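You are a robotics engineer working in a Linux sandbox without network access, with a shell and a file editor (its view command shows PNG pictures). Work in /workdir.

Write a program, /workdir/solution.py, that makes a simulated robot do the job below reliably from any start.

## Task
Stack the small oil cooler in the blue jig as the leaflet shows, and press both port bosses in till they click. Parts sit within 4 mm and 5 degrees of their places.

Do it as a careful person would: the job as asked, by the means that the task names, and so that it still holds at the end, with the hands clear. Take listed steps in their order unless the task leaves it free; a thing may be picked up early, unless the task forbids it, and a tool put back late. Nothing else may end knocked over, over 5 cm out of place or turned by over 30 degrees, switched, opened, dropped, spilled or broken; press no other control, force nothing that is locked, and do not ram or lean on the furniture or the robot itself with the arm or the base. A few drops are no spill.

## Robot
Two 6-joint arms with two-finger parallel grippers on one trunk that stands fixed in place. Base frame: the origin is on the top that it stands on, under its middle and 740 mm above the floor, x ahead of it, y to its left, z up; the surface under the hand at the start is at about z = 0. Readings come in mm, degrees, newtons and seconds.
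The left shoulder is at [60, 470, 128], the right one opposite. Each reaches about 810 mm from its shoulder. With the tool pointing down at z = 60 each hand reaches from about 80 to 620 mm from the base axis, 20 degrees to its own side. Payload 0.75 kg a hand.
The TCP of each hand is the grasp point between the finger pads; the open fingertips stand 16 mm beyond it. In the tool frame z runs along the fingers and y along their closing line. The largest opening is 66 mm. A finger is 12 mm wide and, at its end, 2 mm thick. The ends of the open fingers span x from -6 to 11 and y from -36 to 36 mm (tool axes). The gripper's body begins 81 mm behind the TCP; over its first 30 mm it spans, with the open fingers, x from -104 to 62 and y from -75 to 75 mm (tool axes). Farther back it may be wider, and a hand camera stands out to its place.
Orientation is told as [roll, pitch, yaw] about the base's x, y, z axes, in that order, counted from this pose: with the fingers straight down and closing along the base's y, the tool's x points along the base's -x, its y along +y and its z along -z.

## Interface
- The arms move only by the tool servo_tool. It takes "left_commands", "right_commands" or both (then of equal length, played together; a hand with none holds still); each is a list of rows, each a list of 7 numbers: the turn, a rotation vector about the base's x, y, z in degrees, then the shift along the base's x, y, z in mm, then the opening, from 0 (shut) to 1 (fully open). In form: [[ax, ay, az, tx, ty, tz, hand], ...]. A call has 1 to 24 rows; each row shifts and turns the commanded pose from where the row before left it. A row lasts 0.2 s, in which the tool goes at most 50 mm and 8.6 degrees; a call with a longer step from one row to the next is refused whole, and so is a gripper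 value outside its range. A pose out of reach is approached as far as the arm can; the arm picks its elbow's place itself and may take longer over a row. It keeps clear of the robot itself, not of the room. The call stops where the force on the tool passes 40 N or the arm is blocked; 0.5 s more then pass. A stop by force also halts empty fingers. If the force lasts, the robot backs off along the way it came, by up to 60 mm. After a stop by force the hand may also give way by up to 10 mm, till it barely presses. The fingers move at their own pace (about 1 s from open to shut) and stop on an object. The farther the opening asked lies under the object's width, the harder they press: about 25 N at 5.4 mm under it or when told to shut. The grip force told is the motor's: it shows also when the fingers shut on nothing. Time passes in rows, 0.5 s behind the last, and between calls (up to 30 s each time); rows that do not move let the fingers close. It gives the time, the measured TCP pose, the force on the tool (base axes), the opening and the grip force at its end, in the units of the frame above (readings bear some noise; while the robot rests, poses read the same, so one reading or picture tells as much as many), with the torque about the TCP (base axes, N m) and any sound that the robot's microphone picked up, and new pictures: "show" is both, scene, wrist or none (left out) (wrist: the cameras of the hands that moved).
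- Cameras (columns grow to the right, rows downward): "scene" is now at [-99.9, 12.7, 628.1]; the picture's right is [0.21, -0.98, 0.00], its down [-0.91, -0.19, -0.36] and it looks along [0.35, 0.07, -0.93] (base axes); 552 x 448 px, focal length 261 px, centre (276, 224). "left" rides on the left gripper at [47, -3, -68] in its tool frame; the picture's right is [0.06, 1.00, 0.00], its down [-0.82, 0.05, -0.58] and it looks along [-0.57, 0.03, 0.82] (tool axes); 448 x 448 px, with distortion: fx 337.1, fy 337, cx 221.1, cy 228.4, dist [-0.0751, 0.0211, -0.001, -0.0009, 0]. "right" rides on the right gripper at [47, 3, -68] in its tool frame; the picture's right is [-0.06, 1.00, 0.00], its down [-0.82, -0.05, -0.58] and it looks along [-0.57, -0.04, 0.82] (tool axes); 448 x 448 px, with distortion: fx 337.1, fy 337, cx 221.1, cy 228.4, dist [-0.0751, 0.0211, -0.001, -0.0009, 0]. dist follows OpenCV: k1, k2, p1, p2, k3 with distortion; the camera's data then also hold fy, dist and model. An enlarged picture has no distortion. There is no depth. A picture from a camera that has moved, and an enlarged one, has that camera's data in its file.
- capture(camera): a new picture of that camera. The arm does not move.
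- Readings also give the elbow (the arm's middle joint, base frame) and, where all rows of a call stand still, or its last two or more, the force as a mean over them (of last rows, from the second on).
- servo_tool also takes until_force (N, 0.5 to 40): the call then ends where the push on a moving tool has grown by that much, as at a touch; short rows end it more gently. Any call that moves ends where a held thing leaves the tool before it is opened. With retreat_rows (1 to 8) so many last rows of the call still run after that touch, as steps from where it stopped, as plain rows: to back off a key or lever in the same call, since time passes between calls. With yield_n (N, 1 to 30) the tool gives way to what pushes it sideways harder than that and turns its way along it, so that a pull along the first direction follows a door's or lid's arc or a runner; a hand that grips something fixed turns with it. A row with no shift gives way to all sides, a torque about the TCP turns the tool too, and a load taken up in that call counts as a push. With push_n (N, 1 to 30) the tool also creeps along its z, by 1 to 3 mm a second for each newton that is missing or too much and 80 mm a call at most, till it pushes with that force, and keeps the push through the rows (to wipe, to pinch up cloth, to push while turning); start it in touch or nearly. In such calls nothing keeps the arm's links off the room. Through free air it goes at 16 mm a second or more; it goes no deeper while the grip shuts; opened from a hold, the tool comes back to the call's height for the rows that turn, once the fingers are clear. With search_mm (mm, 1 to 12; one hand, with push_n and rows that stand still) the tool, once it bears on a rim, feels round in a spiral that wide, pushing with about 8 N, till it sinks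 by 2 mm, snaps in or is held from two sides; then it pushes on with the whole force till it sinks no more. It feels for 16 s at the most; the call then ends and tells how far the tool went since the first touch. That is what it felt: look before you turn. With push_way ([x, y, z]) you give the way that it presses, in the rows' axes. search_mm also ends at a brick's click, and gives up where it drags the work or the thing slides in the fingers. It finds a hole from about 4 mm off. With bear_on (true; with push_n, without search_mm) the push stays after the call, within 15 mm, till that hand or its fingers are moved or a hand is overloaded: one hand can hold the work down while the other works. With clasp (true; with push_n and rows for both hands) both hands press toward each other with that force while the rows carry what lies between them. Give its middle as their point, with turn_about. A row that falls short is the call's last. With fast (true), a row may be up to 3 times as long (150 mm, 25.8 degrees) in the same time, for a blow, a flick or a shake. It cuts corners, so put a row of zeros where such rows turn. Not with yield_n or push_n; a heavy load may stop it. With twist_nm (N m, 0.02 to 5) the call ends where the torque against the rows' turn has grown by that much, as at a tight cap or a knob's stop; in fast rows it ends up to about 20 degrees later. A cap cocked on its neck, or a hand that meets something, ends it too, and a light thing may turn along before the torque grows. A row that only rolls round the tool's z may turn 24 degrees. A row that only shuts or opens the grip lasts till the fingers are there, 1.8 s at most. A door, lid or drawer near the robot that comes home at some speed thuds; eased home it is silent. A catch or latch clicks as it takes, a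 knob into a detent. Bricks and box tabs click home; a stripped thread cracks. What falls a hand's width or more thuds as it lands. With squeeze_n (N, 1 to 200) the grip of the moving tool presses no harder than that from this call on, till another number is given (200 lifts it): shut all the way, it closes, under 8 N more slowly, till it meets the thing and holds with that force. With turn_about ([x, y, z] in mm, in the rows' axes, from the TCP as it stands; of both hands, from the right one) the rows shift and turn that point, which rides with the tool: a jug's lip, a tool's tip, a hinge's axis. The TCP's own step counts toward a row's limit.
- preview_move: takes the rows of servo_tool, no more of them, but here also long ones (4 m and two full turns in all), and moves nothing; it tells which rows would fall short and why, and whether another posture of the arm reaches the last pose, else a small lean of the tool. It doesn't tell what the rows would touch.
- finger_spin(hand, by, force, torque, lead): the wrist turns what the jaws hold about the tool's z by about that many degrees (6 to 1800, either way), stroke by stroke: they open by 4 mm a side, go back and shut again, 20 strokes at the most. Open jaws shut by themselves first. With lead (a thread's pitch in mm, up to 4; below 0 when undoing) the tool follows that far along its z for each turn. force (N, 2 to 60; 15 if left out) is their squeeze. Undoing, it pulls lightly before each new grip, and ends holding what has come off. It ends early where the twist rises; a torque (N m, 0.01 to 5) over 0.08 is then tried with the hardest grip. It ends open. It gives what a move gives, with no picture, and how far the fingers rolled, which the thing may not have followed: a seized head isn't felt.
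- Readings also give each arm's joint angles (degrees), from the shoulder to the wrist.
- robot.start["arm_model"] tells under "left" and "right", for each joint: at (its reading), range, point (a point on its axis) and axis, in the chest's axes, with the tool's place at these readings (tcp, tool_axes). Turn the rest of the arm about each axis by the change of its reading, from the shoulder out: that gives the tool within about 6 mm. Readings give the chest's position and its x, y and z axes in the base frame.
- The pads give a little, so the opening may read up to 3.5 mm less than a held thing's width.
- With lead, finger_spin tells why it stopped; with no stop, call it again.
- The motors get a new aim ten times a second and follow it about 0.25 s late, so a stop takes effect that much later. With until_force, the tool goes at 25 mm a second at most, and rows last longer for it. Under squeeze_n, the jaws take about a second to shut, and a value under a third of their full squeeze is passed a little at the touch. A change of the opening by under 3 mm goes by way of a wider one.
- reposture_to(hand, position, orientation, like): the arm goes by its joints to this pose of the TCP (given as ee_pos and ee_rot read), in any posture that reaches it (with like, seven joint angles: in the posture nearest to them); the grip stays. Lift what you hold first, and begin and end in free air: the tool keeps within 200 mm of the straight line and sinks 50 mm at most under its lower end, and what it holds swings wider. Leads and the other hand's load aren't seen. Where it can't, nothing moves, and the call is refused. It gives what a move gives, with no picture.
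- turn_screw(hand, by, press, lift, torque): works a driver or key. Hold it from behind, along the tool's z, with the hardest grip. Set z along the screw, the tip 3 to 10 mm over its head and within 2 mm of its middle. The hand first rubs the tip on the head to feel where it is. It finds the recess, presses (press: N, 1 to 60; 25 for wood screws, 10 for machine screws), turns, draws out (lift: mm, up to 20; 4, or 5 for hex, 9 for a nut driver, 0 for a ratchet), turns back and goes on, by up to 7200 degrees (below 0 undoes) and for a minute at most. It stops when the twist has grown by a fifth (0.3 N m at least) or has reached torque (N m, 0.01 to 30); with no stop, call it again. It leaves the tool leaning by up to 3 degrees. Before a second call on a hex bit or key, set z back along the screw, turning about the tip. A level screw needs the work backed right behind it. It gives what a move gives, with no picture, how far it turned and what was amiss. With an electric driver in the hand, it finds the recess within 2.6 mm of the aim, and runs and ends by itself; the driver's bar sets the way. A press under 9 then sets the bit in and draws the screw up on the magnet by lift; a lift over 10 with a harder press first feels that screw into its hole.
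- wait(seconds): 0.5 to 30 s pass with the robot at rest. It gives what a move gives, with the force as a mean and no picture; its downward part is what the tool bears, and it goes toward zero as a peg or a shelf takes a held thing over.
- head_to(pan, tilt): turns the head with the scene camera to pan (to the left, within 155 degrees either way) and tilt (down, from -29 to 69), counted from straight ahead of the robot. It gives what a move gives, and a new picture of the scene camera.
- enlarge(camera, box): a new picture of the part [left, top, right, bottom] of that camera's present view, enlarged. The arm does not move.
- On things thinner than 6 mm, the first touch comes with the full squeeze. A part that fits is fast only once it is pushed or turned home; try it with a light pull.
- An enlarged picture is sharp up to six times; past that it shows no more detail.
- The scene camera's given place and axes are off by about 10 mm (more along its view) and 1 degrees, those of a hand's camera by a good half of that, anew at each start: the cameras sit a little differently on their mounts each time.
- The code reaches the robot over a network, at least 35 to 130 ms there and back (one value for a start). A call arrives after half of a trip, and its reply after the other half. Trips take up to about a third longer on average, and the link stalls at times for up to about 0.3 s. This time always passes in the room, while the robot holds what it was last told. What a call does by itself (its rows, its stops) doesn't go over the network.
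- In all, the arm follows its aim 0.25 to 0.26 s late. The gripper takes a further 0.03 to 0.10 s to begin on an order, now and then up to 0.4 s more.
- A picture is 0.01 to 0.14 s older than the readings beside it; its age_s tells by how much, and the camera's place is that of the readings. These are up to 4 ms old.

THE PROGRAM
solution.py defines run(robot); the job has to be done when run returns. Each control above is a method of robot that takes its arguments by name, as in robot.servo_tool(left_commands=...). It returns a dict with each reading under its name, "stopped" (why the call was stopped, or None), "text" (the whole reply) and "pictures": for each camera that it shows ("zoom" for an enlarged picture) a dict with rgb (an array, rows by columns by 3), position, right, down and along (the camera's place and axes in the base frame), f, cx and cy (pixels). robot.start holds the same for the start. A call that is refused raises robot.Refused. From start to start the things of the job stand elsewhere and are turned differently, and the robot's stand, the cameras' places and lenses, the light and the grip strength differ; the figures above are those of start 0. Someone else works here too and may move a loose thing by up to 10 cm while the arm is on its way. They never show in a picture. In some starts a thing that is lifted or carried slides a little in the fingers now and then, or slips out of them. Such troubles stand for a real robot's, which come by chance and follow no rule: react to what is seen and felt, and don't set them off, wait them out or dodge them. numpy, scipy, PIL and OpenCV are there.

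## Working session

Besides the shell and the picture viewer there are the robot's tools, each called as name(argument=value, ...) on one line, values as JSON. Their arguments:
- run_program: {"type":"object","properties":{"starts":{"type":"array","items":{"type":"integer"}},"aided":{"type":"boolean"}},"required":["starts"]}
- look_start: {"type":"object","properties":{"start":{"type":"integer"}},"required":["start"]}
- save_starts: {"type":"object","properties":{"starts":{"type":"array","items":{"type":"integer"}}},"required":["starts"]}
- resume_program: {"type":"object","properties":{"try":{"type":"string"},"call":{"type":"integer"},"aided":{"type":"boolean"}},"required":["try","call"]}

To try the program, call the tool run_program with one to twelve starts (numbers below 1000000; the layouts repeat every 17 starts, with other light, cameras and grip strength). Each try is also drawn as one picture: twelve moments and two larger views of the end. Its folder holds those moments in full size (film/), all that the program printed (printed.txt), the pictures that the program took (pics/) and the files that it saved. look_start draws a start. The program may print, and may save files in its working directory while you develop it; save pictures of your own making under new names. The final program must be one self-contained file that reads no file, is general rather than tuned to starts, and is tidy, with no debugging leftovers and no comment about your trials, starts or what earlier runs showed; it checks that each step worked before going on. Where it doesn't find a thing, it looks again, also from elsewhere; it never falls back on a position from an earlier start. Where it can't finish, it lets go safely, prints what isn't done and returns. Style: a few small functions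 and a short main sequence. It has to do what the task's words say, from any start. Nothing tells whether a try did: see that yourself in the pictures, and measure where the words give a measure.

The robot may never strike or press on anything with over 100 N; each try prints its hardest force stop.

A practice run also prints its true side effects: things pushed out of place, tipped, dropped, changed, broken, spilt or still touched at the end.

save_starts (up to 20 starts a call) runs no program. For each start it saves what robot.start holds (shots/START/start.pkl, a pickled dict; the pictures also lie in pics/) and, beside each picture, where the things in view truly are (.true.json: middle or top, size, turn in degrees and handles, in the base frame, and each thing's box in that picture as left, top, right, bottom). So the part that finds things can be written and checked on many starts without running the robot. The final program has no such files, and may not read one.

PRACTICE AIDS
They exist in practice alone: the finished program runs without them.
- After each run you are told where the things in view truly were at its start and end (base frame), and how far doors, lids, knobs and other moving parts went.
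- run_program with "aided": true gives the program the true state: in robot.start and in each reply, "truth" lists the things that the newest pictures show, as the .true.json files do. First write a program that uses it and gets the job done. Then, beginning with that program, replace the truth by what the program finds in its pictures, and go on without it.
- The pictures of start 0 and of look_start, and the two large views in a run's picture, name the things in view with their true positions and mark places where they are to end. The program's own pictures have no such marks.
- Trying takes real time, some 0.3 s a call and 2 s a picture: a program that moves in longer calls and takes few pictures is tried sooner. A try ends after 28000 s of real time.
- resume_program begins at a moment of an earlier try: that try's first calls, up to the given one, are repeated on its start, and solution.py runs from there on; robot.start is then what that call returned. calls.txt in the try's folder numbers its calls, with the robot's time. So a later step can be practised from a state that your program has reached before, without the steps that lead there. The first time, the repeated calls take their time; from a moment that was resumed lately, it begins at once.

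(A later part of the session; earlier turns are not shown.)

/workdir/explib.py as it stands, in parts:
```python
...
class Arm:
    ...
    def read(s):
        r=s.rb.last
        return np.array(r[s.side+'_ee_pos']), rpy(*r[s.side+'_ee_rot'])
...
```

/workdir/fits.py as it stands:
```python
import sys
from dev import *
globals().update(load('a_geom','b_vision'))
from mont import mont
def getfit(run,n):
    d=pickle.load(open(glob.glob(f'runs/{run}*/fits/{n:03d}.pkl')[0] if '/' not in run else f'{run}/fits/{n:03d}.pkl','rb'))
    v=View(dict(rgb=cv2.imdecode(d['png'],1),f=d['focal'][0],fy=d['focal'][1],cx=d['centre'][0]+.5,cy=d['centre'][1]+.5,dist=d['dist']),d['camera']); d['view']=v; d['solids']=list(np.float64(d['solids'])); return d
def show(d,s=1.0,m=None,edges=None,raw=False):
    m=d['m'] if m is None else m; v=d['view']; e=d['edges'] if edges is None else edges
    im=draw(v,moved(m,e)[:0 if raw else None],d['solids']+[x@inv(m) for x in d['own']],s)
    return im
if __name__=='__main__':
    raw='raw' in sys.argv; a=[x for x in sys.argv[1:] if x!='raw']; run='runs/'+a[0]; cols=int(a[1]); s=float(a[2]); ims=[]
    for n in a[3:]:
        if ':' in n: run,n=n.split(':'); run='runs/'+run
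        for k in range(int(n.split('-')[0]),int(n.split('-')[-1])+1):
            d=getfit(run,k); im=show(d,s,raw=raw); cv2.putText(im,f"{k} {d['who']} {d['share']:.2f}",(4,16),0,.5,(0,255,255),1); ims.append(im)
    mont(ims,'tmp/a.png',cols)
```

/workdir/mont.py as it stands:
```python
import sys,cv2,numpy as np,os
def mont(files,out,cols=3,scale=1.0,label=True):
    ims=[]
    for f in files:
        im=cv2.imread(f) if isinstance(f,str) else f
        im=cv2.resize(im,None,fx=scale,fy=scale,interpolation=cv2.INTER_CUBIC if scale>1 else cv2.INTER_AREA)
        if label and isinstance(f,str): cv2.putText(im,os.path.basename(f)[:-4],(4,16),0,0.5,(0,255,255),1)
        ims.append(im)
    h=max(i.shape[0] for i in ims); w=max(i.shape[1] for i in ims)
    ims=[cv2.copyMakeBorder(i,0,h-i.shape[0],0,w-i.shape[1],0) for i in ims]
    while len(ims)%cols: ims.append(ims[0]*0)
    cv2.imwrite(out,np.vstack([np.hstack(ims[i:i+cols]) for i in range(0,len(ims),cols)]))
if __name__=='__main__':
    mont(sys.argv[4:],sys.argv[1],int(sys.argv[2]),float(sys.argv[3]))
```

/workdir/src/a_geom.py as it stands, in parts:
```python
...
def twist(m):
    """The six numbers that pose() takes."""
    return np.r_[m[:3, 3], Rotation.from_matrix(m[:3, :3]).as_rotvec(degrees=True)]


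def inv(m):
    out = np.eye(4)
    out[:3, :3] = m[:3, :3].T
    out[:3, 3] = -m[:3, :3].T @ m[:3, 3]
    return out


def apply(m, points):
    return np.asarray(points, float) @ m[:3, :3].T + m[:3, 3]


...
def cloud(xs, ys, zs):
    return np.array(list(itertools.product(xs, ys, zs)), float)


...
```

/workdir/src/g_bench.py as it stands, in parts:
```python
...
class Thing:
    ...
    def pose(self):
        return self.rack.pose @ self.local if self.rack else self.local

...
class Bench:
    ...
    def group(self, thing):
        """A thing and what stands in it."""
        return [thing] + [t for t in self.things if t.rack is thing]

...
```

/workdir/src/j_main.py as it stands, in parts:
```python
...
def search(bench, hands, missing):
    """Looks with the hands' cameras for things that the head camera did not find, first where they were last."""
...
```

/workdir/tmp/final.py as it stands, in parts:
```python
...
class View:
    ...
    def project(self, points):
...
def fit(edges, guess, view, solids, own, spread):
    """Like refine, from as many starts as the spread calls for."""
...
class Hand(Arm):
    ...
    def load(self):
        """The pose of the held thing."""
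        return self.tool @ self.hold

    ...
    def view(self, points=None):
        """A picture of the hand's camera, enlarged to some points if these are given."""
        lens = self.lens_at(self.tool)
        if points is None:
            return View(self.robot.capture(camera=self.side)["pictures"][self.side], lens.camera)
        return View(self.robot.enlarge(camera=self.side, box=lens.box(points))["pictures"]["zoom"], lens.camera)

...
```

```bash
cd /workdir; python3 - <<'EOF'
import pickle, numpy as np
np.set_printoptions(precision=1,suppress=True,linewidth=200)
L=pickle.load(open('runs/053_start147/log.pkl','rb'))
for i in range(562,569):
    e=L[i]
    a=e[1]; r=e[2]
    print(i,e[0],{k:v for k,v in a.items() if 'commands' not in k})
    for k in a:
        if 'commands' in k and e[0]=='servo_tool':
            c=np.array(a[k]); print('   rows',len(c),'sum',c[:,:6].sum(0),'open',c[[0,-1],6]*66); 
            if i in (565,566,568): print(c[:6])
    if 'right_ee_pos' in r: print('   ',r['right_ee_pos'],r['right_ee_rot'],r['right_wrist_force'],r['right_finger_gap'], r.get('stopped'), [l for l in r['text'].split('\n') if 'heard' in l or 'sound' in l])
EOF
cat src/d_arm.py | sed -n 1,260p
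```

```text
562 enlarge {'camera': 'right', 'box': [65, 0, 365, 300]}
563 servo_tool {}
   rows 9 sum [ -1.2   0.1   0.5  -0.6   0.5 -25.7] open [0. 0.]
    [124.1, -49.8, 201.9] [-3.6, -8.9, 88.4] [-0.3, -0.8, -2.0] 35.0 None []
564 servo_tool {}
   rows 11 sum [  0.    0.3   0.9  -2.5  -0.  -60. ] open [0. 0.]
    [121.9, -49.5, 148.6] [-3.5, -9.6, 89.3] [0.6, 1.0, 11.8] 35.0 None []
565 servo_tool {}
   rows 1 sum [0. 0. 0. 0. 0. 0.] open [54. 54.]
[[0.  0.  0.  0.  0.  0.  0.8]]
    [120.7, -49.4, 148.5] [-3.5, -9.6, 89.4] [0.8, 1.8, 9.4] 53.7 None []
566 servo_tool {}
   rows 7 sum [ 1.5 -0.4 -0.   0.1  0.1 33.9] open [54. 54.]
[[ 2.2 -0.4  0.3 -0.1  0.6 19.1  0.8]
 [ 0.  -0.  -0.2  0.2 -0.2 10.4  0.8]
 [ 0.  -0.  -0.1  0.2 -0.1  6.8  0.8]
 [ 0.  -0.  -0.   0.1 -0.1  2.6  0.8]
 [ 0.  -0.  -0.   0.  -0.   1.   0.8]
 [ 0.   0.   0.   0.   0.   0.   0.8]]
    [121.1, -50.5, 170.0] [-3.7, -9.6, 89.4] [0.2, -0.1, -1.6] 53.9 None []
567 preview_move {}
568 servo_tool {}
   rows 17 sum [ -10.3    4.   -45.4  168.  -252.1  102.3] open [54. 54.]
[[ -0.   -0.1   0.    0.5  -3.6   1.8   0.8]
 [ -0.4  -0.   -1.6  11.1  -6.3   4.2   0.8]
 [ -0.6   0.   -2.5  16.  -10.1   6.2   0.8]
 [ -1.    0.1  -4.1  25.  -18.4  10.2   0.8]
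 [ -1.    0.1  -4.1  22.8 -20.2  10.    0.8]
 [ -1.    0.2  -4.1  20.4 -21.8   9.8   0.8]]
    [290.8, -302.0, 279.7] [-4.2, 1.2, 44.0] [-1.2, -1.2, -3.5] 53.9 None []


# ---------------------------------------------------------------- an arm with soft, sticky joints

JOINTS = [0, 1, 3, 4, 5, 6]
FULL_GAP = 66.0
DOWN = np.diag([-1.0, 1, -1, 1])
BAND = np.array([0.13, 1.05, 0.35, 0.14, 0.22, 0.17])       # degrees that friction holds each joint back
SCATTER = np.array([0.04, 0.1, 0.1, 0.07, 0.1, 0.1])        # degrees by which a small step of each joint may miss


class Trouble(Exception):
    """A step that did not work out."""


def between(a, b, share):
    """The pose part of the way from a to b, on a straight line."""
    step = share * offset(a, b)
    m = pose(0, 0, 0, *step[3:]) @ a
    m[:3, 3] = a[:3, 3] + step[:3]
    return m


def offset(a, b):
    """The shift and the turn, in the base's axes, that take pose a to pose b."""
    return np.r_[b[:3, 3] - a[:3, 3], twist(b @ inv(a))[3:]]


class Arm:
    """Moves the true tool, which lies off the read one by a shift and by a bias of the wrist's joints."""

    def __init__(self, robot, side):
        self.robot, self.side = robot, side
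        model = robot.start["arm_model"][side]
        chest = frame(robot.start["chest position"], *robot.start["chest axes"])
        self.zero, self.limits = np.array(model["at"])[JOINTS], np.array(model["range"])[JOINTS].T
        self.points = apply(chest, model["point"])[JOINTS]
        self.axes = unit(np.array(model["axis"])[JOINTS] @ chest[:3, :3].T)
        self.home = chest @ frame(model["tcp"], *model["tool_axes"])
        self.shift, self.bias, self.opening, self.sounds = np.zeros(3), np.zeros(6), FULL_GAP, ""
        self.friction = np.c_[np.zeros(6), BAND]
        self.doubt = np.array([np.diag([0.3, 0.12 * band]) ** 2 for band in BAND])
        self.note(robot.start)
        self.aim = self.forward(self.joints)[0]

    def forward(self, joints):
        """The read pose of the tool, and its shift and turn per degree of each joint."""
        m, axes, points = np.eye(4), [], []
        for axis, point, angle in zip(self.axes, self.points, joints - self.zero):
            axes.append(m[:3, :3] @ axis)
            points.append(apply(m, point))
            turn = pose(0, 0, 0, *(angle * axis))
            turn[:3, 3] = point - turn[:3, :3] @ point
            m = m @ turn
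        m = m @ self.home
        return m, np.vstack([np.cross(axes, m[:3, 3] - points).T * DEG, np.transpose(axes)])

    def inverse(self, target, joints):
        for _ in range(20):
            m, jacobian = self.forward(joints)
            step = np.linalg.solve(jacobian, offset(m, target))
            joints = joints + step * min(1, 25 / max(abs(step).max(), 1e-9))
            if abs(step).max() < 0.02:
                return joints
        raise Trouble(f"the {self.side} arm does not reach")

    def tool_at(self, joints):
        return pose(*self.shift) @ self.forward(joints + self.bias)[0]

    def joints_for(self, target, near=None):
        """The read joint angles that put the true tool at a pose, with the elbow up."""
        if near is None:
            wrist = apply(target, (0, 0, -200)) - self.points[0]
            heading, sense = np.arctan2(wrist[1], wrist[0]) / DEG, np.sign(self.axes[0, 2])
            near = np.array([sense * heading, 0, 80, 0, 90, sense * (heading - yaw_of(target @ DOWN))])
            return (self.joints_for(target, near) + 180) % 360 - 180
        return self.inverse(pose(*-self.shift) @ target, near + self.bias) - self.bias

    @property
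    def tool(self):
        return self.tool_at(self.joints)

    def correct(self, seen, truth):
        """Learns that something fixed to the hand, or seen by it, is at truth and not at seen."""
        wanted = truth @ inv(seen) @ self.tool
        for _ in range(3):
            m, jacobian = self.forward(self.joints + self.bias)
            self.bias = self.bias + np.r_[0, 0, 0, np.linalg.solve(jacobian[3:, 3:], offset(m, wanted)[3:])]
        self.shift = self.shift + offset(self.tool, wanted)[:3]

    def note(self, reply):
        read = pose(*reply[self.side + "_ee_pos"])
        read[:3, :3] = Rotation.from_euler("xyz", reply[self.side + "_ee_rot"], degrees=True).as_matrix()
        self.reply, self.gap = reply, reply[self.side + "_finger_gap"]
        self.joints = self.inverse(read @ DOWN, np.array(reply[self.side + "_joint angles"])[JOINTS])

    def row(self, step):
        return [*map(float, np.roll(step, 3)), float(self.opening / FULL_GAP)]

    def play(self, aims, **options):
        """Sends the motors through these aims; tells whether they ran to the end."""
        rows = []
        for aim in aims:
            step = offset(self.aim, aim)
            parts = int(max(np.linalg.norm(step[:3]) / 49, np.linalg.norm(step[3:]) / 8.5)) + 1
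            rows += [self.row(step / parts)] * parts
            self.aim = aim
        for i in range(0, len(rows), 24):
            self.note(self.robot.servo_tool(**{self.side + "_commands": rows[i:i + 24]}, **options))
            self.sounds += str(self.reply.get("heard", ""))
            if self.reply["stopped"] or "out of reach" in self.reply["text"]:
                self.aim = self.forward(self.joints)[0]
                self.doubt[:, 0, 0] += 0.5
                return False
        return True

    def drive(self, track, free=True):
        """Runs through joint angles, each joint led by its friction, and takes most of the lead off at the end."""
        sag, band = self.friction.T
        before, aims, way, travel = self.joints, [], np.zeros(6), 0
        for joints in track:
            step = joints - before
            turned = np.where(abs(step) > 0.004, np.sign(step), way)
            if not aims and turned[:3].any():
                aims.append(before + sag + band * turned)
            way, before, travel = turned, joints, travel + abs(step).max()
            aims.append(joints + sag + band * way)
        aims += [aims[-1], before + sag + 0.4 * band * way]
        if not self.play([self.forward(aim)[0] for aim in aims]):
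            raise Trouble(f"the {self.side} arm did not get there: {self.reply['stopped'] or 'out of reach'}")
        if free:
            self.learn(before - self.joints, way, travel)

    def learn(self, lag, way, travel):
        """Updates each moved joint's sag and friction from how far it fell short."""
        self.doubt[:, 0, 0] += (SCATTER * min(0.8 + 0.1 * travel, 4)) ** 2
        for j in np.flatnonzero(way):
            row = np.array([1, way[j]])
            gain = self.doubt[j] @ row / (row @ self.doubt[j] @ row + SCATTER[j] ** 2)
            self.friction[j] += gain * np.clip(lag[j], -1, 1)
            self.doubt[j] += np.diag([0, (0.01 * BAND[j]) ** 2]) - np.outer(gain, row @ self.doubt[j])

    def straight(self, target, speed, joints=None):
        """The joint angles, a row apart, along a straight line to a true pose; speed is in mm/s."""
        track = [self.joints if joints is None else joints]
        start = self.tool_at(track[0])
        step = offset(start, target)
        rows = int(5 * max(np.linalg.norm(step[:3]), 5 * np.linalg.norm(step[3:])) / speed) + 1
        for share in np.linspace(0, 1, rows + 1)[1:]:
            track.append(self.joints_for(between(start, target, share), track[-1]))
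        return track[1:]

    def follow(self, track, free=True):
        """Drives along a track, easing into its end."""
        last = track[-1] - (track[-2] if len(track) > 1 else self.joints)
        if abs(last).max() > 0.7:
            track = track[:-1] + [track[-1] - share * last for share in (0.35, 0.1, 0)]
        self.drive(track, free)

    def move(self, target, speed=120, free=True):
        self.follow(self.straight(target, speed), free)

    def approach(self, target, speed, free=True):
        """Moves toward a possible touch; close to its base, where the arm is stiff, it goes slower."""
        reach = np.linalg.norm((self.tool[:3, 3] - self.points[0])[:2])
        self.move(target, min(speed, reach ** 2 / 1300), free)

    def settle(self, target, point=(0, 0, 0), allowed=(0.6, 0.6, 1.5, 0.7, 0.7, 0.7), tries=6):
        """Nudges the fewest joints till a point of the tool is within the allowed shift and turn of its place."""
        for _ in range(tries):
            tool, jacobian = self.tool, self.forward(self.joints + self.bias)[1]
            error = offset(tool @ pose(*point), target @ pose(*point)) / allowed
            if abs(error).max() < 1:
                break
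            jacobian[:3] += np.cross(jacobian[3:].T * DEG, tool[:3, :3] @ point).T
            jacobian /= np.array(allowed)[:, None]
            steps = [used * (np.linalg.pinv(jacobian * used) @ error) for used in itertools.product((0, 1), repeat=6)]
            self.drive([self.joints + min(steps, key=lambda step: np.sum((error - jacobian @ step) ** 2)
                                          + np.sum((jacobian * SCATTER * (step != 0)) ** 2))])

    def grip(self, opening):
        self.opening = opening
        self.play([self.aim])
```

```bash
cd /workdir; cat > tmp/fs.py <<'EOF'
import sys,re,glob,pickle
sys.path.insert(0,'/workdir')
from fits import *
def finfits(pat):
    out=[]
    for f in sorted(glob.glob(f'runs/{pat}/log.txt')):
        L=open(f).read().split('\n'); eased=None
        for i,l in enumerate(L):
            m=re.search(r'eased .*err \[([^\]]*)\]',l)
            if m: eased=[float(x) for x in m.group(1).split()]
            if re.search(r'fin strip \d placed',l):
                n=int(re.search(r'fit(\d+)',L[i-1]).group(1)); out.append((f[:-8],n,eased))
    return out
if __name__=='__main__':
    R=[]
    for pat in ('04[2-9]_*','053_*'):
        for run,n,eased in finfits(pat):
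            d=getfit(run,n); v=d['view']; m=d['guess']
            side=np.sign(apply(inv(m),v.camera[:3,3])[1])
            ys=np.arange(-50,50.1,0.5); xs=np.arange(-8,8.1,0.5)
            P=np.array([[(x,-side*y,79) for x in xs] for y in ys[::-1]]).reshape(-1,3)
            px=v.project(apply(d['m']@pose(0,-twist(inv(m)@d['m'])[1]),P)).astype('f4').reshape(len(ys),len(xs),2)
            im=cv2.remap(v.rgb,px,None,cv2.INTER_LINEAR)
            R.append((run,n,eased,d['share'],im))
    pickle.dump(R,open('tmp/finstrips.pkl','wb')); print(len(R))
    E=np.array([r[2] for r in R]); print(np.histogram(E[:,2],[-5,3,6,10,15,20,23,26,30,40]))
EOF
python3 tmp/fs.py; python3 - <<'EOF'
import pickle,numpy as np,cv2
R=pickle.load(open('/workdir/tmp/finstrips.pkl','rb'))
S=[r for r in R if '053' in r[0]]
rows=[np.hstack([np.pad(r[4],((0,3),(0,2),(0,0))) for r in S[i:i+42]]+[np.zeros((204,35*(42-len(S[i:i+42])),3),'u1')]) for i in range(0,len(S),42)]
S=[r for r in R if '049' in r[0]]
rows+=[np.hstack([np.pad(r[4],((0,3),(0,2),(0,0))) for r in S[i:i+42]]+[np.zeros((204,35*(42-len(S[i:i+42])),3),'u1')]) for i in range(0,len(S),42)]
im=np.vstack(rows)
cv2.imwrite('/workdir/tmp/a.png',im[...,::-1] if 0 else im)
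EOF
```

```text
475Traceback (most recent call last):
  File "/workdir/tmp/fs.py", line 26, in <module>
    E=np.array([r[2] for r in R]); print(np.histogram(E[:,2],[-5,3,6,10,15,20,23,26,30,40]))
ValueError: setting an array element with a sequence. The requested array has an inhomogeneous shape after 1 dimensions. The detected shape was (475,) + inhomogeneous part.
```

View /workdir/tmp/a.png

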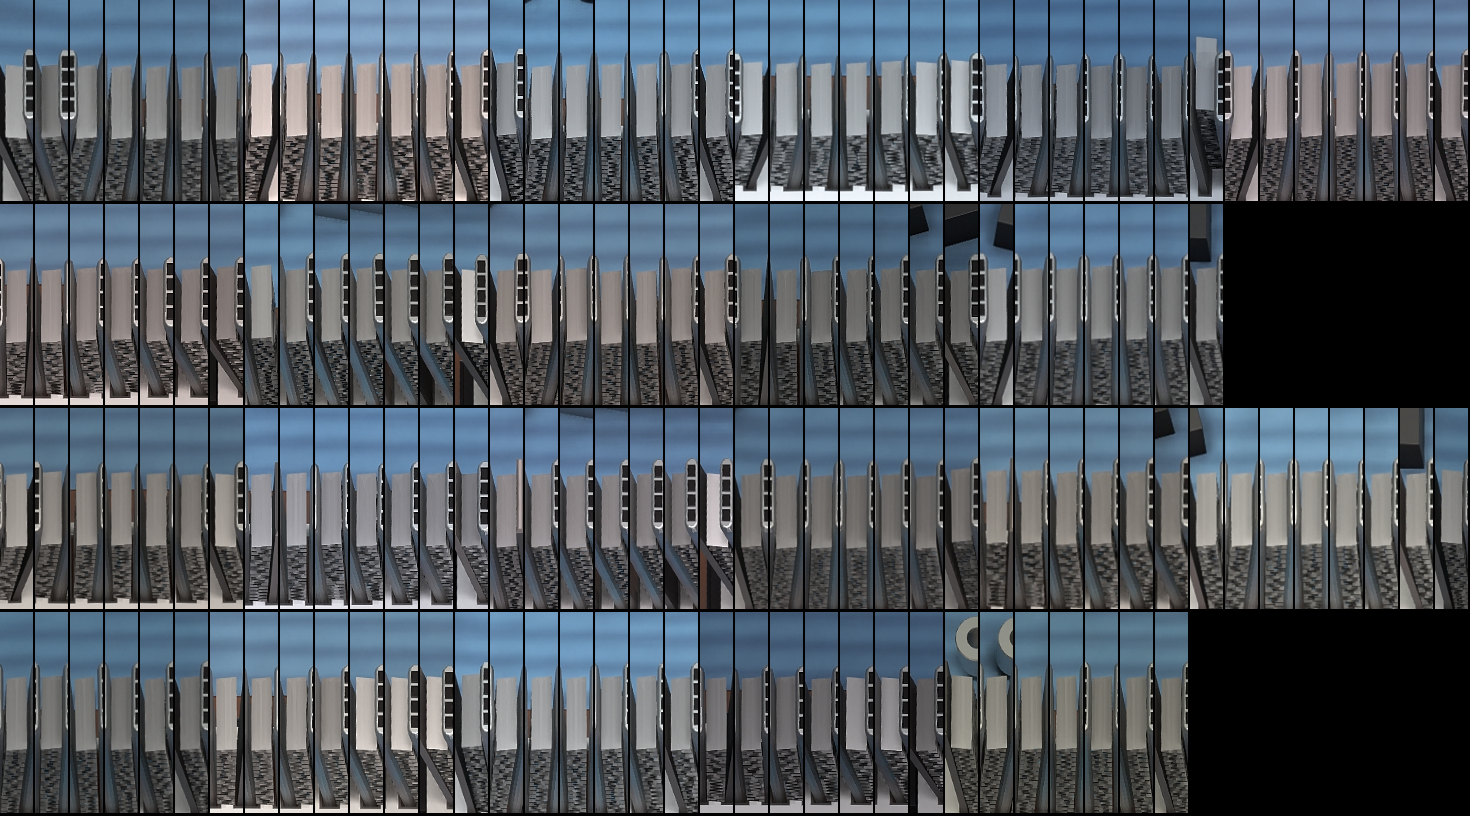

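```bash
cd /workdir; sed -n 1,200p src/b_vision.py | grep -n "class View" -A45; cat > tmp/fs2.py <<'EOF'
import sys; sys.path.insert(0,'/workdir'); sys.path.insert(0,'/workdir/tmp')
from fs import *
def stagger(m, view):
    ys = np.arange(-44, 44.1, 0.5)
    pixels = view.project(apply(m, cloud(range(-4, 5), ys, [79]))).astype("f4").reshape(9, -1, 2)
    colours = cv2.remap(view.lab, pixels, None, cv2.INTER_LINEAR)
    steps = np.tanh(np.linalg.norm(colours[:, 4:] - colours[:, :-4], axis=2) / 25).mean(0)
    spans = np.lib.stride_tricks.sliding_window_view(steps, 73)
    score = np.minimum(spans[:, 0], spans[:, -1]) - 2 * spans[:, 5:-5].mean(1)
    return ys[38 + score.argmax()], score.max(), score[abs(ys[38:-38]) < 2.6].max()
out=[]
for pat in ('04[0-9]_*','053_*'):
    for run,n,eased in finfits(pat):
        d=getfit(run,n); out.append((run,n,eased,stagger(d['guess'],d['view'])))
pickle.dump(out,open('tmp/stag.pkl','wb'))
A=np.array([o[3] for o in out]); print(len(A), np.histogram(A[:,0],[-30,-8,-4,-3,-2.1,-1.1,1.1,2.1,3,4,8,30])); print(np.percentile(A[:,1],[0,1,5,50]))
for o in out:
    if abs(o[3][0])>2.1 or o[3][1]<0.2: print(o[0],o[1],o[2] and o[2][:3],np.round(o[3],2))
EOF
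python3 tmp/fs2.py
```

```text
63:class View:
64-    """A picture with its lens, its camera's pose and its colour gradients."""
65-
66-    def __init__(self, picture, camera=None):
67-        self.rgb = picture["rgb"]
68-        self.camera = camera if camera is not None else frame(
69-            picture["position"], picture["right"], picture["down"], picture["along"])
70-        self.focal = np.array([picture["f"], picture.get("fy", picture["f"])])
71-        self.centre = np.array([picture["cx"], picture["cy"]]) - 0.5
72-        self.dist = np.array(picture.get("dist", np.zeros(5)), float)
73-        self.size = np.array(self.rgb.shape[1::-1])
74-        lab = cv2.cvtColor(self.rgb.astype("f4") / 255, cv2.COLOR_RGB2Lab)
75-        self.lab = lab * np.float32([2.0, 2.5, 2.5])
76-        smooth = cv2.GaussianBlur(self.lab, (0, 0), 0.8)
77-        self.slopes = [cv2.Scharr(smooth, cv2.CV_32F, *d, scale=1 / 32) for d in ((1, 0), (0, 1))]
78-
79-    def project(self, points):
80-        local = (points - self.camera[:3, 3]) @ self.camera[:3, :3]
81-        xy = (local[..., :2] / np.maximum(local[..., 2:], 1.0)).clip(-3, 3)
82-        if self.dist.any():
83-            k1, k2, p1, p2, k3 = self.dist
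84-            x, y, r2 = xy[..., :1], xy[..., 1:], (xy ** 2).sum(-1, keepdims=True).clip(None, 1.5)
85-            xy = xy * (1 + r2 * (k1 + r2 * (k2 + r2 * k3))) + 2 * (p2 * x + p1 * y) * xy + r2 * (p2, p1)
86-        return xy * self.focal + self.centre
87-
88-    def inside(self, pixels, margin=3):
89-        return ((pixels > margin) & (pixels < self.size - 1 - margin)).all(-1)
90-
91-    def box(self, points):
92-        """The part of the picture, in its own proportions, that holds the points."""
93-        pixels = self.project(np.array(points, float))
94-        half = self.size / 2 * np.clip((np.ptp(pixels, axis=0) / self.size).max(), 1 / 6, 1)
95-        middle = np.clip((pixels.min(0) + pixels.max(0)) / 2, half, self.size - half)
96-        return [int(round(v)) for v in (*(middle - half), *(middle + half))]
97-
98-    def scale(self, point):
99-        """Pixels per millimetre at a point."""
100-        return self.focal[0] / max((point - self.camera[:3, 3]) @ self.camera[:3, 2], 1.0)
101-
102-    def tint(self, points):
103-        """How far from grey the picture is at most of some points."""
104-        light, a, b = cv2.remap(self.lab, self.project(points).astype("f4")[None], None, cv2.INTER_LINEAR)[0].T
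105-        return np.median(np.hypot(a, b) / (light + 32))
106-
107-    def sight(self, edges, solids, margin=3):
108-        """The visible samples of the edges, their pixels and their outward normals in the picture."""
559 (array([  1,   0,   0,   0,  15, 446,  86,   9,   1,   1,   0]), array([-30. ,  -8. ,  -4. ,  -3. ,  -2.1,  -1.1,   1.1,   2.1,   3. ,   4. ,   8. ,  30. ]))
[0.28 0.41 0.55 0.72]
runs/040_start58 183 None [2.5  0.79 0.79]
runs/040_start63 154 None [2.5  0.72 0.72]
runs/040_start67 160 None [2.5  0.66 0.66]
runs/042_start82 149 None [2.5  0.71 0.71]
runs/042_start86 149 None [3.   0.63 0.63]
runs/042_start87 151 None [4.   0.74 0.16]
runs/042_start89 206 None [2.5  0.68 0.68]
runs/044_start100 158 [-0.1, 1.2, 1.3] [2.5  0.73 0.73]
runs/044_start99 128 [0.9, 0.6, 1.4] [2.5  0.69 0.69]
runs/047_start120 184 [-1.0, 1.1, 0.9] [2.5  0.67 0.67]
runs/049_start134 177 [-0.3, 0.6, -1.1] [2.5  0.72 0.72]
runs/053_start147 197 [0.2, -0.3, 25.0] [-13.5    0.68  -0.34]
```

```bash
cd /workdir; grep -v scan runs/053_start150/log.txt | cut -c1-170 | awk '/checkpoint 0/,/checkpoint 1$/' | grep -v 'stances\|see_held' | head -34; for s in 146:49 143:623 151:561 144:662 144:717 145:695 152:672; do echo "--- $s"; grep -v 'scan\|stances' runs/053_start${s%:*}/log.txt | cut -c1-190 | grep -B4 -A3 "^${s#*:} !! trouble"; done
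```

```text
32 checkpoint 0
34 == lower tank left 10.0 [-22.   0.  17.] 0 0 42.0
39   fit005 visit 0.86 [-0.7 -1.1  2.  -0.1  1.2  0.1] 
43   fit006 fit_group 0.55 [-1.3 -1.   0.2 -0.1 -0.2 -0. ] [0.3 0.2 0.6 0.9 0.4 0.3]
43 !! trouble the left hand does not see the lower tank where it was
53 recovered [array([116.7, 309.8,  73.7]), array([  71.4, -261.3,  125.9]), array([ 321.1, -158.9,   99.3]), array([157.8, 102. ,  -0. ]), array([ 15.9, 279.2,  -0.2])]
55 == lower tank left 20.0 [ 0.  0. 17.] 0 0 42.0
60   fit007 visit 0.86 [-0.7 -1.2  2.2 -0.3  1.1  0.1] 
64   fit008 fit_group 0.43 [-1.2 -1.4 -0.1 -0.1 -0.   0. ] [0.5 0.3 0.7 0.9 0.5 0.4]
64 !! trouble the left hand does not see the lower tank where it was
74 recovered [array([116.7, 309.8,  73.7]), array([  71.3, -261.3,  126. ]), array([ 321. , -158.9,   99.2]), array([157.8, 102. ,  -0.2]), array([ 15.9, 279.2,  -0.2])]
78 == lower tank left 10.0 [-22.   0.  17.] 0 0 42.0
83   fit009 visit 0.86 [-0.7 -1.   2.1 -0.1  1.1  0.1] 
87   fit010 fit_group 0.57 [-1.3 -0.8  0.1 -0.1 -0.1 -0. ] [0.4 0.2 0.6 0.9 0.4 0.3]
87 !! trouble the left hand does not see the lower tank where it was
97 recovered [array([116.7, 309.8,  73.7]), array([  71.4, -261.3,  125.9]), array([ 321. , -158.9,   99.3]), array([157.8, 102. ,   0.1]), array([ 15.9, 279.2,  -0.2])]
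101 == lower tank left -20.0 [ 0.  0. 17.] 0 180 42.0
105   fit011 visit 0.91 [-1.8  2.7  3.1  1.   0.4  0.1] 
109   fit012 fit_group 0.7 [-2.1  0.9 -2.7 -0.1  0.   0.7] [0.2 0.3 0.6 0.9 0.6 0.3]
113 gripped t 186.9 gap 53.5 F [0.8, -4.6, -0.9] fix [-2.   4.1  1.4] [ 1.7 -1.7 -1.8] 
115 lifted t 192.2 gap 53.5 F [-0.5, -0.5, -4.5] fix [-2.   4.1  1.4] [ 1.7 -1.7 -1.8] 
119 over t 201.2 gap 53.5 F [-0.6, 2.6, -2.1] err [ 5.9  0.8 -8.6 -2.  -2.4 -0. ] fix [-3.7  5.5  1.8] [ 1.  -1.9 -1.1] 
126   fit018 fit_group 0.95 [ 0.1  0.2 -0.1 -0.   0.4 -0.1] [1.6 1.  0.8 1.  0.7 0.4]
127   fit019 measure 0.76 [ 0.1  0.1 -0.2 -0.2 -0.1 -0.1] [0.3 0.4 0.8 0.6 0.5 0.3]
127 first t 209.0 gap 53.5 F [1.5, -4.4, -0.8] err [ 1.3 -1.1 -0.5 -0.3 -0.5  0.1] fix [-4.1  3.7  2.3] [ 0.7 -1.4 -1. ] 
132   fit021 fit_group 0.93 [ 0.3 -0.1 -0.3 -0.  -0.  -0. ] [0.8 0.4 0.5 0.4 0.3 0.3]
133   fit022 measure 0.67 [ 0.  -0.1 -0.1 -0.  -0.1 -0.1] [0.3 0.4 0.6 0.5 0.5 0.3]
133 hover t 215.4 gap 53.5 F [0.2, -1.4, -2.0] err [ 0.1 -0.4  0.3 -0.1 -0.1 -0.2] fix [-4.   3.2  2.6] [ 0.7 -1.3 -1.1] 
134 lowered 2 t 217.8 gap 53.5 F [-1.5, 1.4, -4.0] err [ 0.8  0.3  0.5  0.  -0.  -0. ] fix [-4.   3.2  2.6] [ 0.7 -1.3 -1.1] 
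135 lowered -2 t 219.3 gap 53.5 F [0.6, 1.4, 1.4] err [-0.5 -0.2  0.4  0.1  0.3  0.2] fix [-4.   3.2  2.6] [ 0.7 -1.3 -1.1] 
140   fit023 shows 0.62 [-0.2 -0.2 -0.  -0.1 -0.1  0.2] [0.3 0.4 0.5 0.5 0.6 0.4]
140 lower tank placed 1 [-0.2 -0.2 -0.  -0.1 -0.1  0.2]
140 checkpoint 1
--- 146:49
38 checkpoint 0
40 == lower tank left -10.0 [ 0.  0. 17.] 0 0 42.0
45   fit005 visit 0.93 [ 1.4  2.2 -0.3  1.3  0.6 -0.1] 
49   fit006 fit_group 0.52 [-4.9 -5.3 -0.7 -0.   0.1  0.6] [0.2 0.2 0.8 1.  0.9 0.5]
49 !! trouble the left hand does not see the lower tank where it was
59 recovered [array([ 52.8, 219.7,  25. ]), array([   2.1, -229.4,   96.5]), array([ 320.3, -231.3,   36.7]), array([ 80.2, 329.7,  -0.2]), array([ 21.3, 292.7,  -0.3])]
61 == lower tank left 0.0 [ 0.  0. 17.] 0 0 42.0
66   fit007 visit 0.93 [ 0.9  1.8  0.1  1.4  0.6 -0.2] 
--- 143:623
612 checkpoint 17
614 == upper tank right 10.0 [ 0.  0. 18.] 0 0 151.99999999999997
619   fit204 visit 0.86 [-0.2 -0.7  1.9 -0.7  0.1  0. ] 
623   fit205 fit_group 0.04 [-0.9 -1.1 -0.5  0.   0.  -0.1] [3.8 1.9 3.  1.  1.  1.9]
623 !! trouble the right hand does not see the upper tank where it was
633 recovered [array([  24.6, -217.5,  126.2]), array([323.8, 141.7,  -0.4]), array([ 128.8, -126.4,   -0.1])]
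635 == upper tank right 20.0 [ 0.  0. 18.] 0 0 151.99999999999997
640   fit206 visit 0.89 [ 0.2 -0.9  0.  -0.4 -0.8  0.1] 
--- 151:561
551 checkpoint 16
553 == header plate right 0.0 [0. 0. 9.] 0 180 152.0
557   fit188 visit 0.92 [ 1.9  0.7 -3.2  0.1 -0.6  0.2] 
561   fit189 fit_group 0.1 [ 0.7  7.   2.5 -0.  -0.  -0.5] [4.3 0.8 3.  1.  1.  0.6]
561 !! trouble the right hand does not see the header plate where it was
570 recovered [array([ 107. , -210.1,   81.9]), array([  24.9, -274. ,   76. ]), array([ 59.1, 299.7,  -0.2]), array([300.3,  88.9,   0.7])]
572 == header plate right 10.0 [22.  0.  9.] 0 180 152.0
577   fit190 visit 0.9 [ 1.1  0.2 -3.4 -0.4 -0.3  0.3] 
--- 144:662
660   fit217 shows 0.89 [-0.3 -0.1  0.   0.1  0.1  0.1] [0.4 0.4 0.5 0.5 0.8 0.5]
660 upper tank placed 1 [-0.3 -0.1  0.   0.1  0.1  0.1]
660 checkpoint 18
662 == boss 2 right 10.0 [ 0.  0. 17.] 0 340 178.00027566928355
662 !! trouble the right hand gets no view of the boss 2
671 recovered [array([149.9, 302.7,  -0.3]), array([ 54.6, 126.3,   0. ])]
673 == boss 2 left 10.0 [ 0.  0. 17.] 0 220 178.00027566928355
678   fit218 visit 0.93 [-3.5  0.6  8.4  0.1 -0.   0. ] 
--- 144:717
707 checkpoint 19
709 == boss 1 left 0.0 [ 0.  0. 17.] 0 200 196.00027566928355
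713   fit227 visit 0.92 [-3.  -1.4  9.6  0.3  0.1  0. ] 
717   fit228 fit_group 0.01 [ 0.2  1.6  0.2  0.  -0.   0. ] [3.9 2.2 3.8 1.  1.  2. ]
717 !! trouble the left hand does not see the boss 1 where it was
725 recovered [array([ 72.7, 332.9,  -0.2])]
727 == boss 1 left -10.0 [ 0.  0. 17.] 0 220 196.00027566928355
732   fit229 visit 0.91 [-3.4 -0.3 13.1  0.1 -0.4  0. ] 
--- 145:695
683 checkpoint 19
685 == boss 1 left 0.0 [ 0.  0. 17.] 0 200 195.99876926451174
691   fit218 visit 0.92 [-2.9  0.3  8.2  0.3  0.8  0. ] 
695   fit219 fit_group 0.01 [ 0.3  0.8  0.1  0.  -0.   0. ] [2.9 2.4 3.7 1.  1.  2. ]
695 !! trouble the left hand does not see the boss 1 where it was
703 recovered [array([235.8, 158.8,  -0.1])]
705 == boss 1 left 10.0 [ 0.  0. 17.] 0 200 195.99876926451174
709   fit220 visit 0.93 [-2.7  0.8  8.5  0.1  0.4  0. ] 
--- 152:672
670   fit245 shows 0.79 [-0.   0.6 -0.   0.   0.   0.1] [0.4 0.4 0.5 0.5 0.8 0.5]
670 upper tank placed 1 [-0.   0.6 -0.   0.   0.   0.1]
670 checkpoint 18
672 == boss 1 right 30.0 [ 0.  0. 17.] 0 340 177.99737191457797
672 !! trouble the right hand gets no view of the boss 1
681 recovered [array([ 14.4, 179.4,   0. ]), array([353.4, 295.3,  -0. ])]
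683 == boss 2 left 20.0 [ 0.  0. 17.] 0 200 177.99737191457797
687   fit246 visit 0.91 [-3.8  1.2  8.8 -0.6  0.6 -0. ] 
```

```bash
cd /workdir; grep -n "def travel" -B2 -A48 src/h_plan.py; grep -n "def opening_for" -A5 src/*.py;  grep -n "def raised" -A4 src/*.py
```

```text
89-
90-
91:def travel(bench, hand, tool):
92-    """Takes the hand through free air to a pose."""
93-    hand.parked = False
94-    for stops in routes(bench, hand, hand.joints, hand.joints_for(tool)):
95-        track = sweep(stops, 4.0)
96-        if robot_allows(hand, [hand.forward(q)[0] for q in track[::-1][::len(track) // 20 + 1][::-1]]):
97-            return hand.follow([hand.joints + 0.4 * (track[0] - hand.joints)] + track)
98-    raise Trouble(f"the {hand.side} arm has no way there")
99-
100-
101-def opening_for(shape):
102-    return min(FULL_GAP, shape.size[1] + 18)
103-
104-
105-def lift_for(thing):
106-    """How far a part is lifted before it is carried off."""
107-    return 139.0 if isinstance(thing.shape, (Strip, Fin)) else 65.0
108-
109-
110-def blindness(hand, shape, place, grasp, edges, solids):
111-    """From 0 to 1, how little of some edges the hand's camera sees past a part that it holds at a place."""
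112-    own = [s @ inv(place @ grasp) for s in finger_solids(shape.size[1])] + [s @ inv(place) for s in shape.solids]
113-    return max(0, 1 - len(hand.lens_at(place @ grasp).sight(edges, own + solids)[0]) / 100)
114-
115-
116-def stations(hand, shape, place, grasp, rise, obstacles, leans=(0,), slant=False):
117-    """The stations for a part in a grasp at a place, the best first."""
118-    found, fingers = [], finger_points(opening_for(shape))
119-    for turn, lean in itertools.product(range(0, 360, shape.symmetry), leans):
120-        tool = place @ pose(rz=turn) @ grasp @ leaning(lean)
121-        swept = np.vstack([apply(backed(tool, height, slant), BODY) for height in np.linspace(0, rise, 1 + 2 * slant)])
122-        body = min(clearance(swept, obstacles), clearance(swept, ROBOT) + 7, swept[:, 2].min() - 8)
123-        tips = clearance(apply(tool, fingers), ROBOT + obstacles)
124-        low = posture(hand, tool) if body > 7 and tips > 2 and apply(tool, fingers)[:, 2].min() > 0 else None
125-        high = posture(hand, backed(tool, rise, slant)) if low is not None else None
126-        if high is not None:
127-            tight = max(0, 20 - min(leeway(hand, low), leeway(hand, high))) + max(0, low[2] - 145)
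128-            cost = max(0, 25 - body) + 2 * max(0, 12 - tips) + tight + abs(low[5]) / 30 + 3 * abs(lean)
129-            found.append(Station(cost, turn, lean, high, low))
130-    return sorted(found)
131-
132-
133-def leaning(angle):
134-    """A sideways lean of the tool about its pads; a part that is gripped so straightens up between them."""
135-    return pose(*PAD, rx=angle) @ pose(*-PAD)
136-
137-
138-def reachable(hand, high, low, margin):
139-    """Whether the robot would take the hand to a station, with some margin to all sides."""
src/h_plan.py:101:def opening_for(shape):
src/h_plan.py-102-    return min(FULL_GAP, shape.size[1] + 18)
src/h_plan.py-103-
src/h_plan.py-104-
src/h_plan.py-105-def lift_for(thing):
src/h_plan.py-106-    """How far a part is lifted before it is carried off."""
src/a_geom.py:60:def raised(m, height):
src/a_geom.py-61-    return pose(z=height) @ m
src/a_geom.py-62-
src/a_geom.py-63-
src/a_geom.py-64-def backed(tool, height, slant):
```

```bash
cd /workdir; python3 - <<'EOF'
import glob,re,numpy as np
np.set_printoptions(precision=2,suppress=True,linewidth=200)
R=[]
for f in sorted(glob.glob('runs/0[45]*/log.txt')):
    L=[l for l in open(f) if 'scan' not in l]
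    for i,l in enumerate(L):
        m=re.search(r'== (lower tank|header plate|upper tank|boss)',l)
        if m and i+3<len(L) and 'visit' in L[i+1] and 'fit_group' in L[i+2]:
            g=re.search(r'fit_group ([\d.]+) \[([^\]]*)\]',L[i+2]); t=np.array(g.group(2).split(),float)
            R.append((m.group(1),float(g.group(1)),np.linalg.norm(t[:2]),f,L[i+2].split()[1],'trouble' in L[i+3]))
for k in ('lower tank','header plate','upper tank','boss'):
    S=[r for r in R if r[0]==k]; a=np.array([r[1:3] for r in S])
    print(k,len(S),np.percentile(a[a[:,0]>0.62,0],[0,5,25,50]),np.percentile(a[a[:,0]>0.62,1],[50,90,99,100]))
    for r in S:
        if 0.2<r[1]<0.66: print('   ',r[1],round(r[2],1),r[3][5:-8],r[4],r[5])
EOF
```

```text
lower tank 99 [0.66 0.71 0.82 0.85] [ 2.29  3.81  6.95 11.27]
    0.5 11.9 051_start131 fit005 True
    0.46 8.7 051_start131 fit010 True
    0.49 1.1 052_start131 fit005 True
    0.52 1.2 052_start131 fit010 True
    0.52 7.2 053_start146 fit006 True
    0.55 1.6 053_start150 fit006 True
    0.43 1.8 053_start150 fit008 True
    0.57 1.5 053_start150 fit010 True
header plate 86 [0.66 0.71 0.82 0.85] [2.65 3.94 5.81 7.02]
    0.57 15.3 042_start90 fit178 True
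    0.62 1.1 042_start92 fit196 True
    0.61 7.7 047_start126 fit209 True
upper tank 86 [0.79 0.83 0.86 0.89] [2.6  4.7  7.4  9.03]
boss 163 [0.7  0.76 0.81 0.83] [2.69 4.9  6.32 7.06]
```

```bash
cd /workdir; python3 fits.py 053_start150 4 0.85 6 8 12 053_start146:6 042_start90:178 042_start92:196 047_start126:209 053_start150:5
```

```text
(no output)
```

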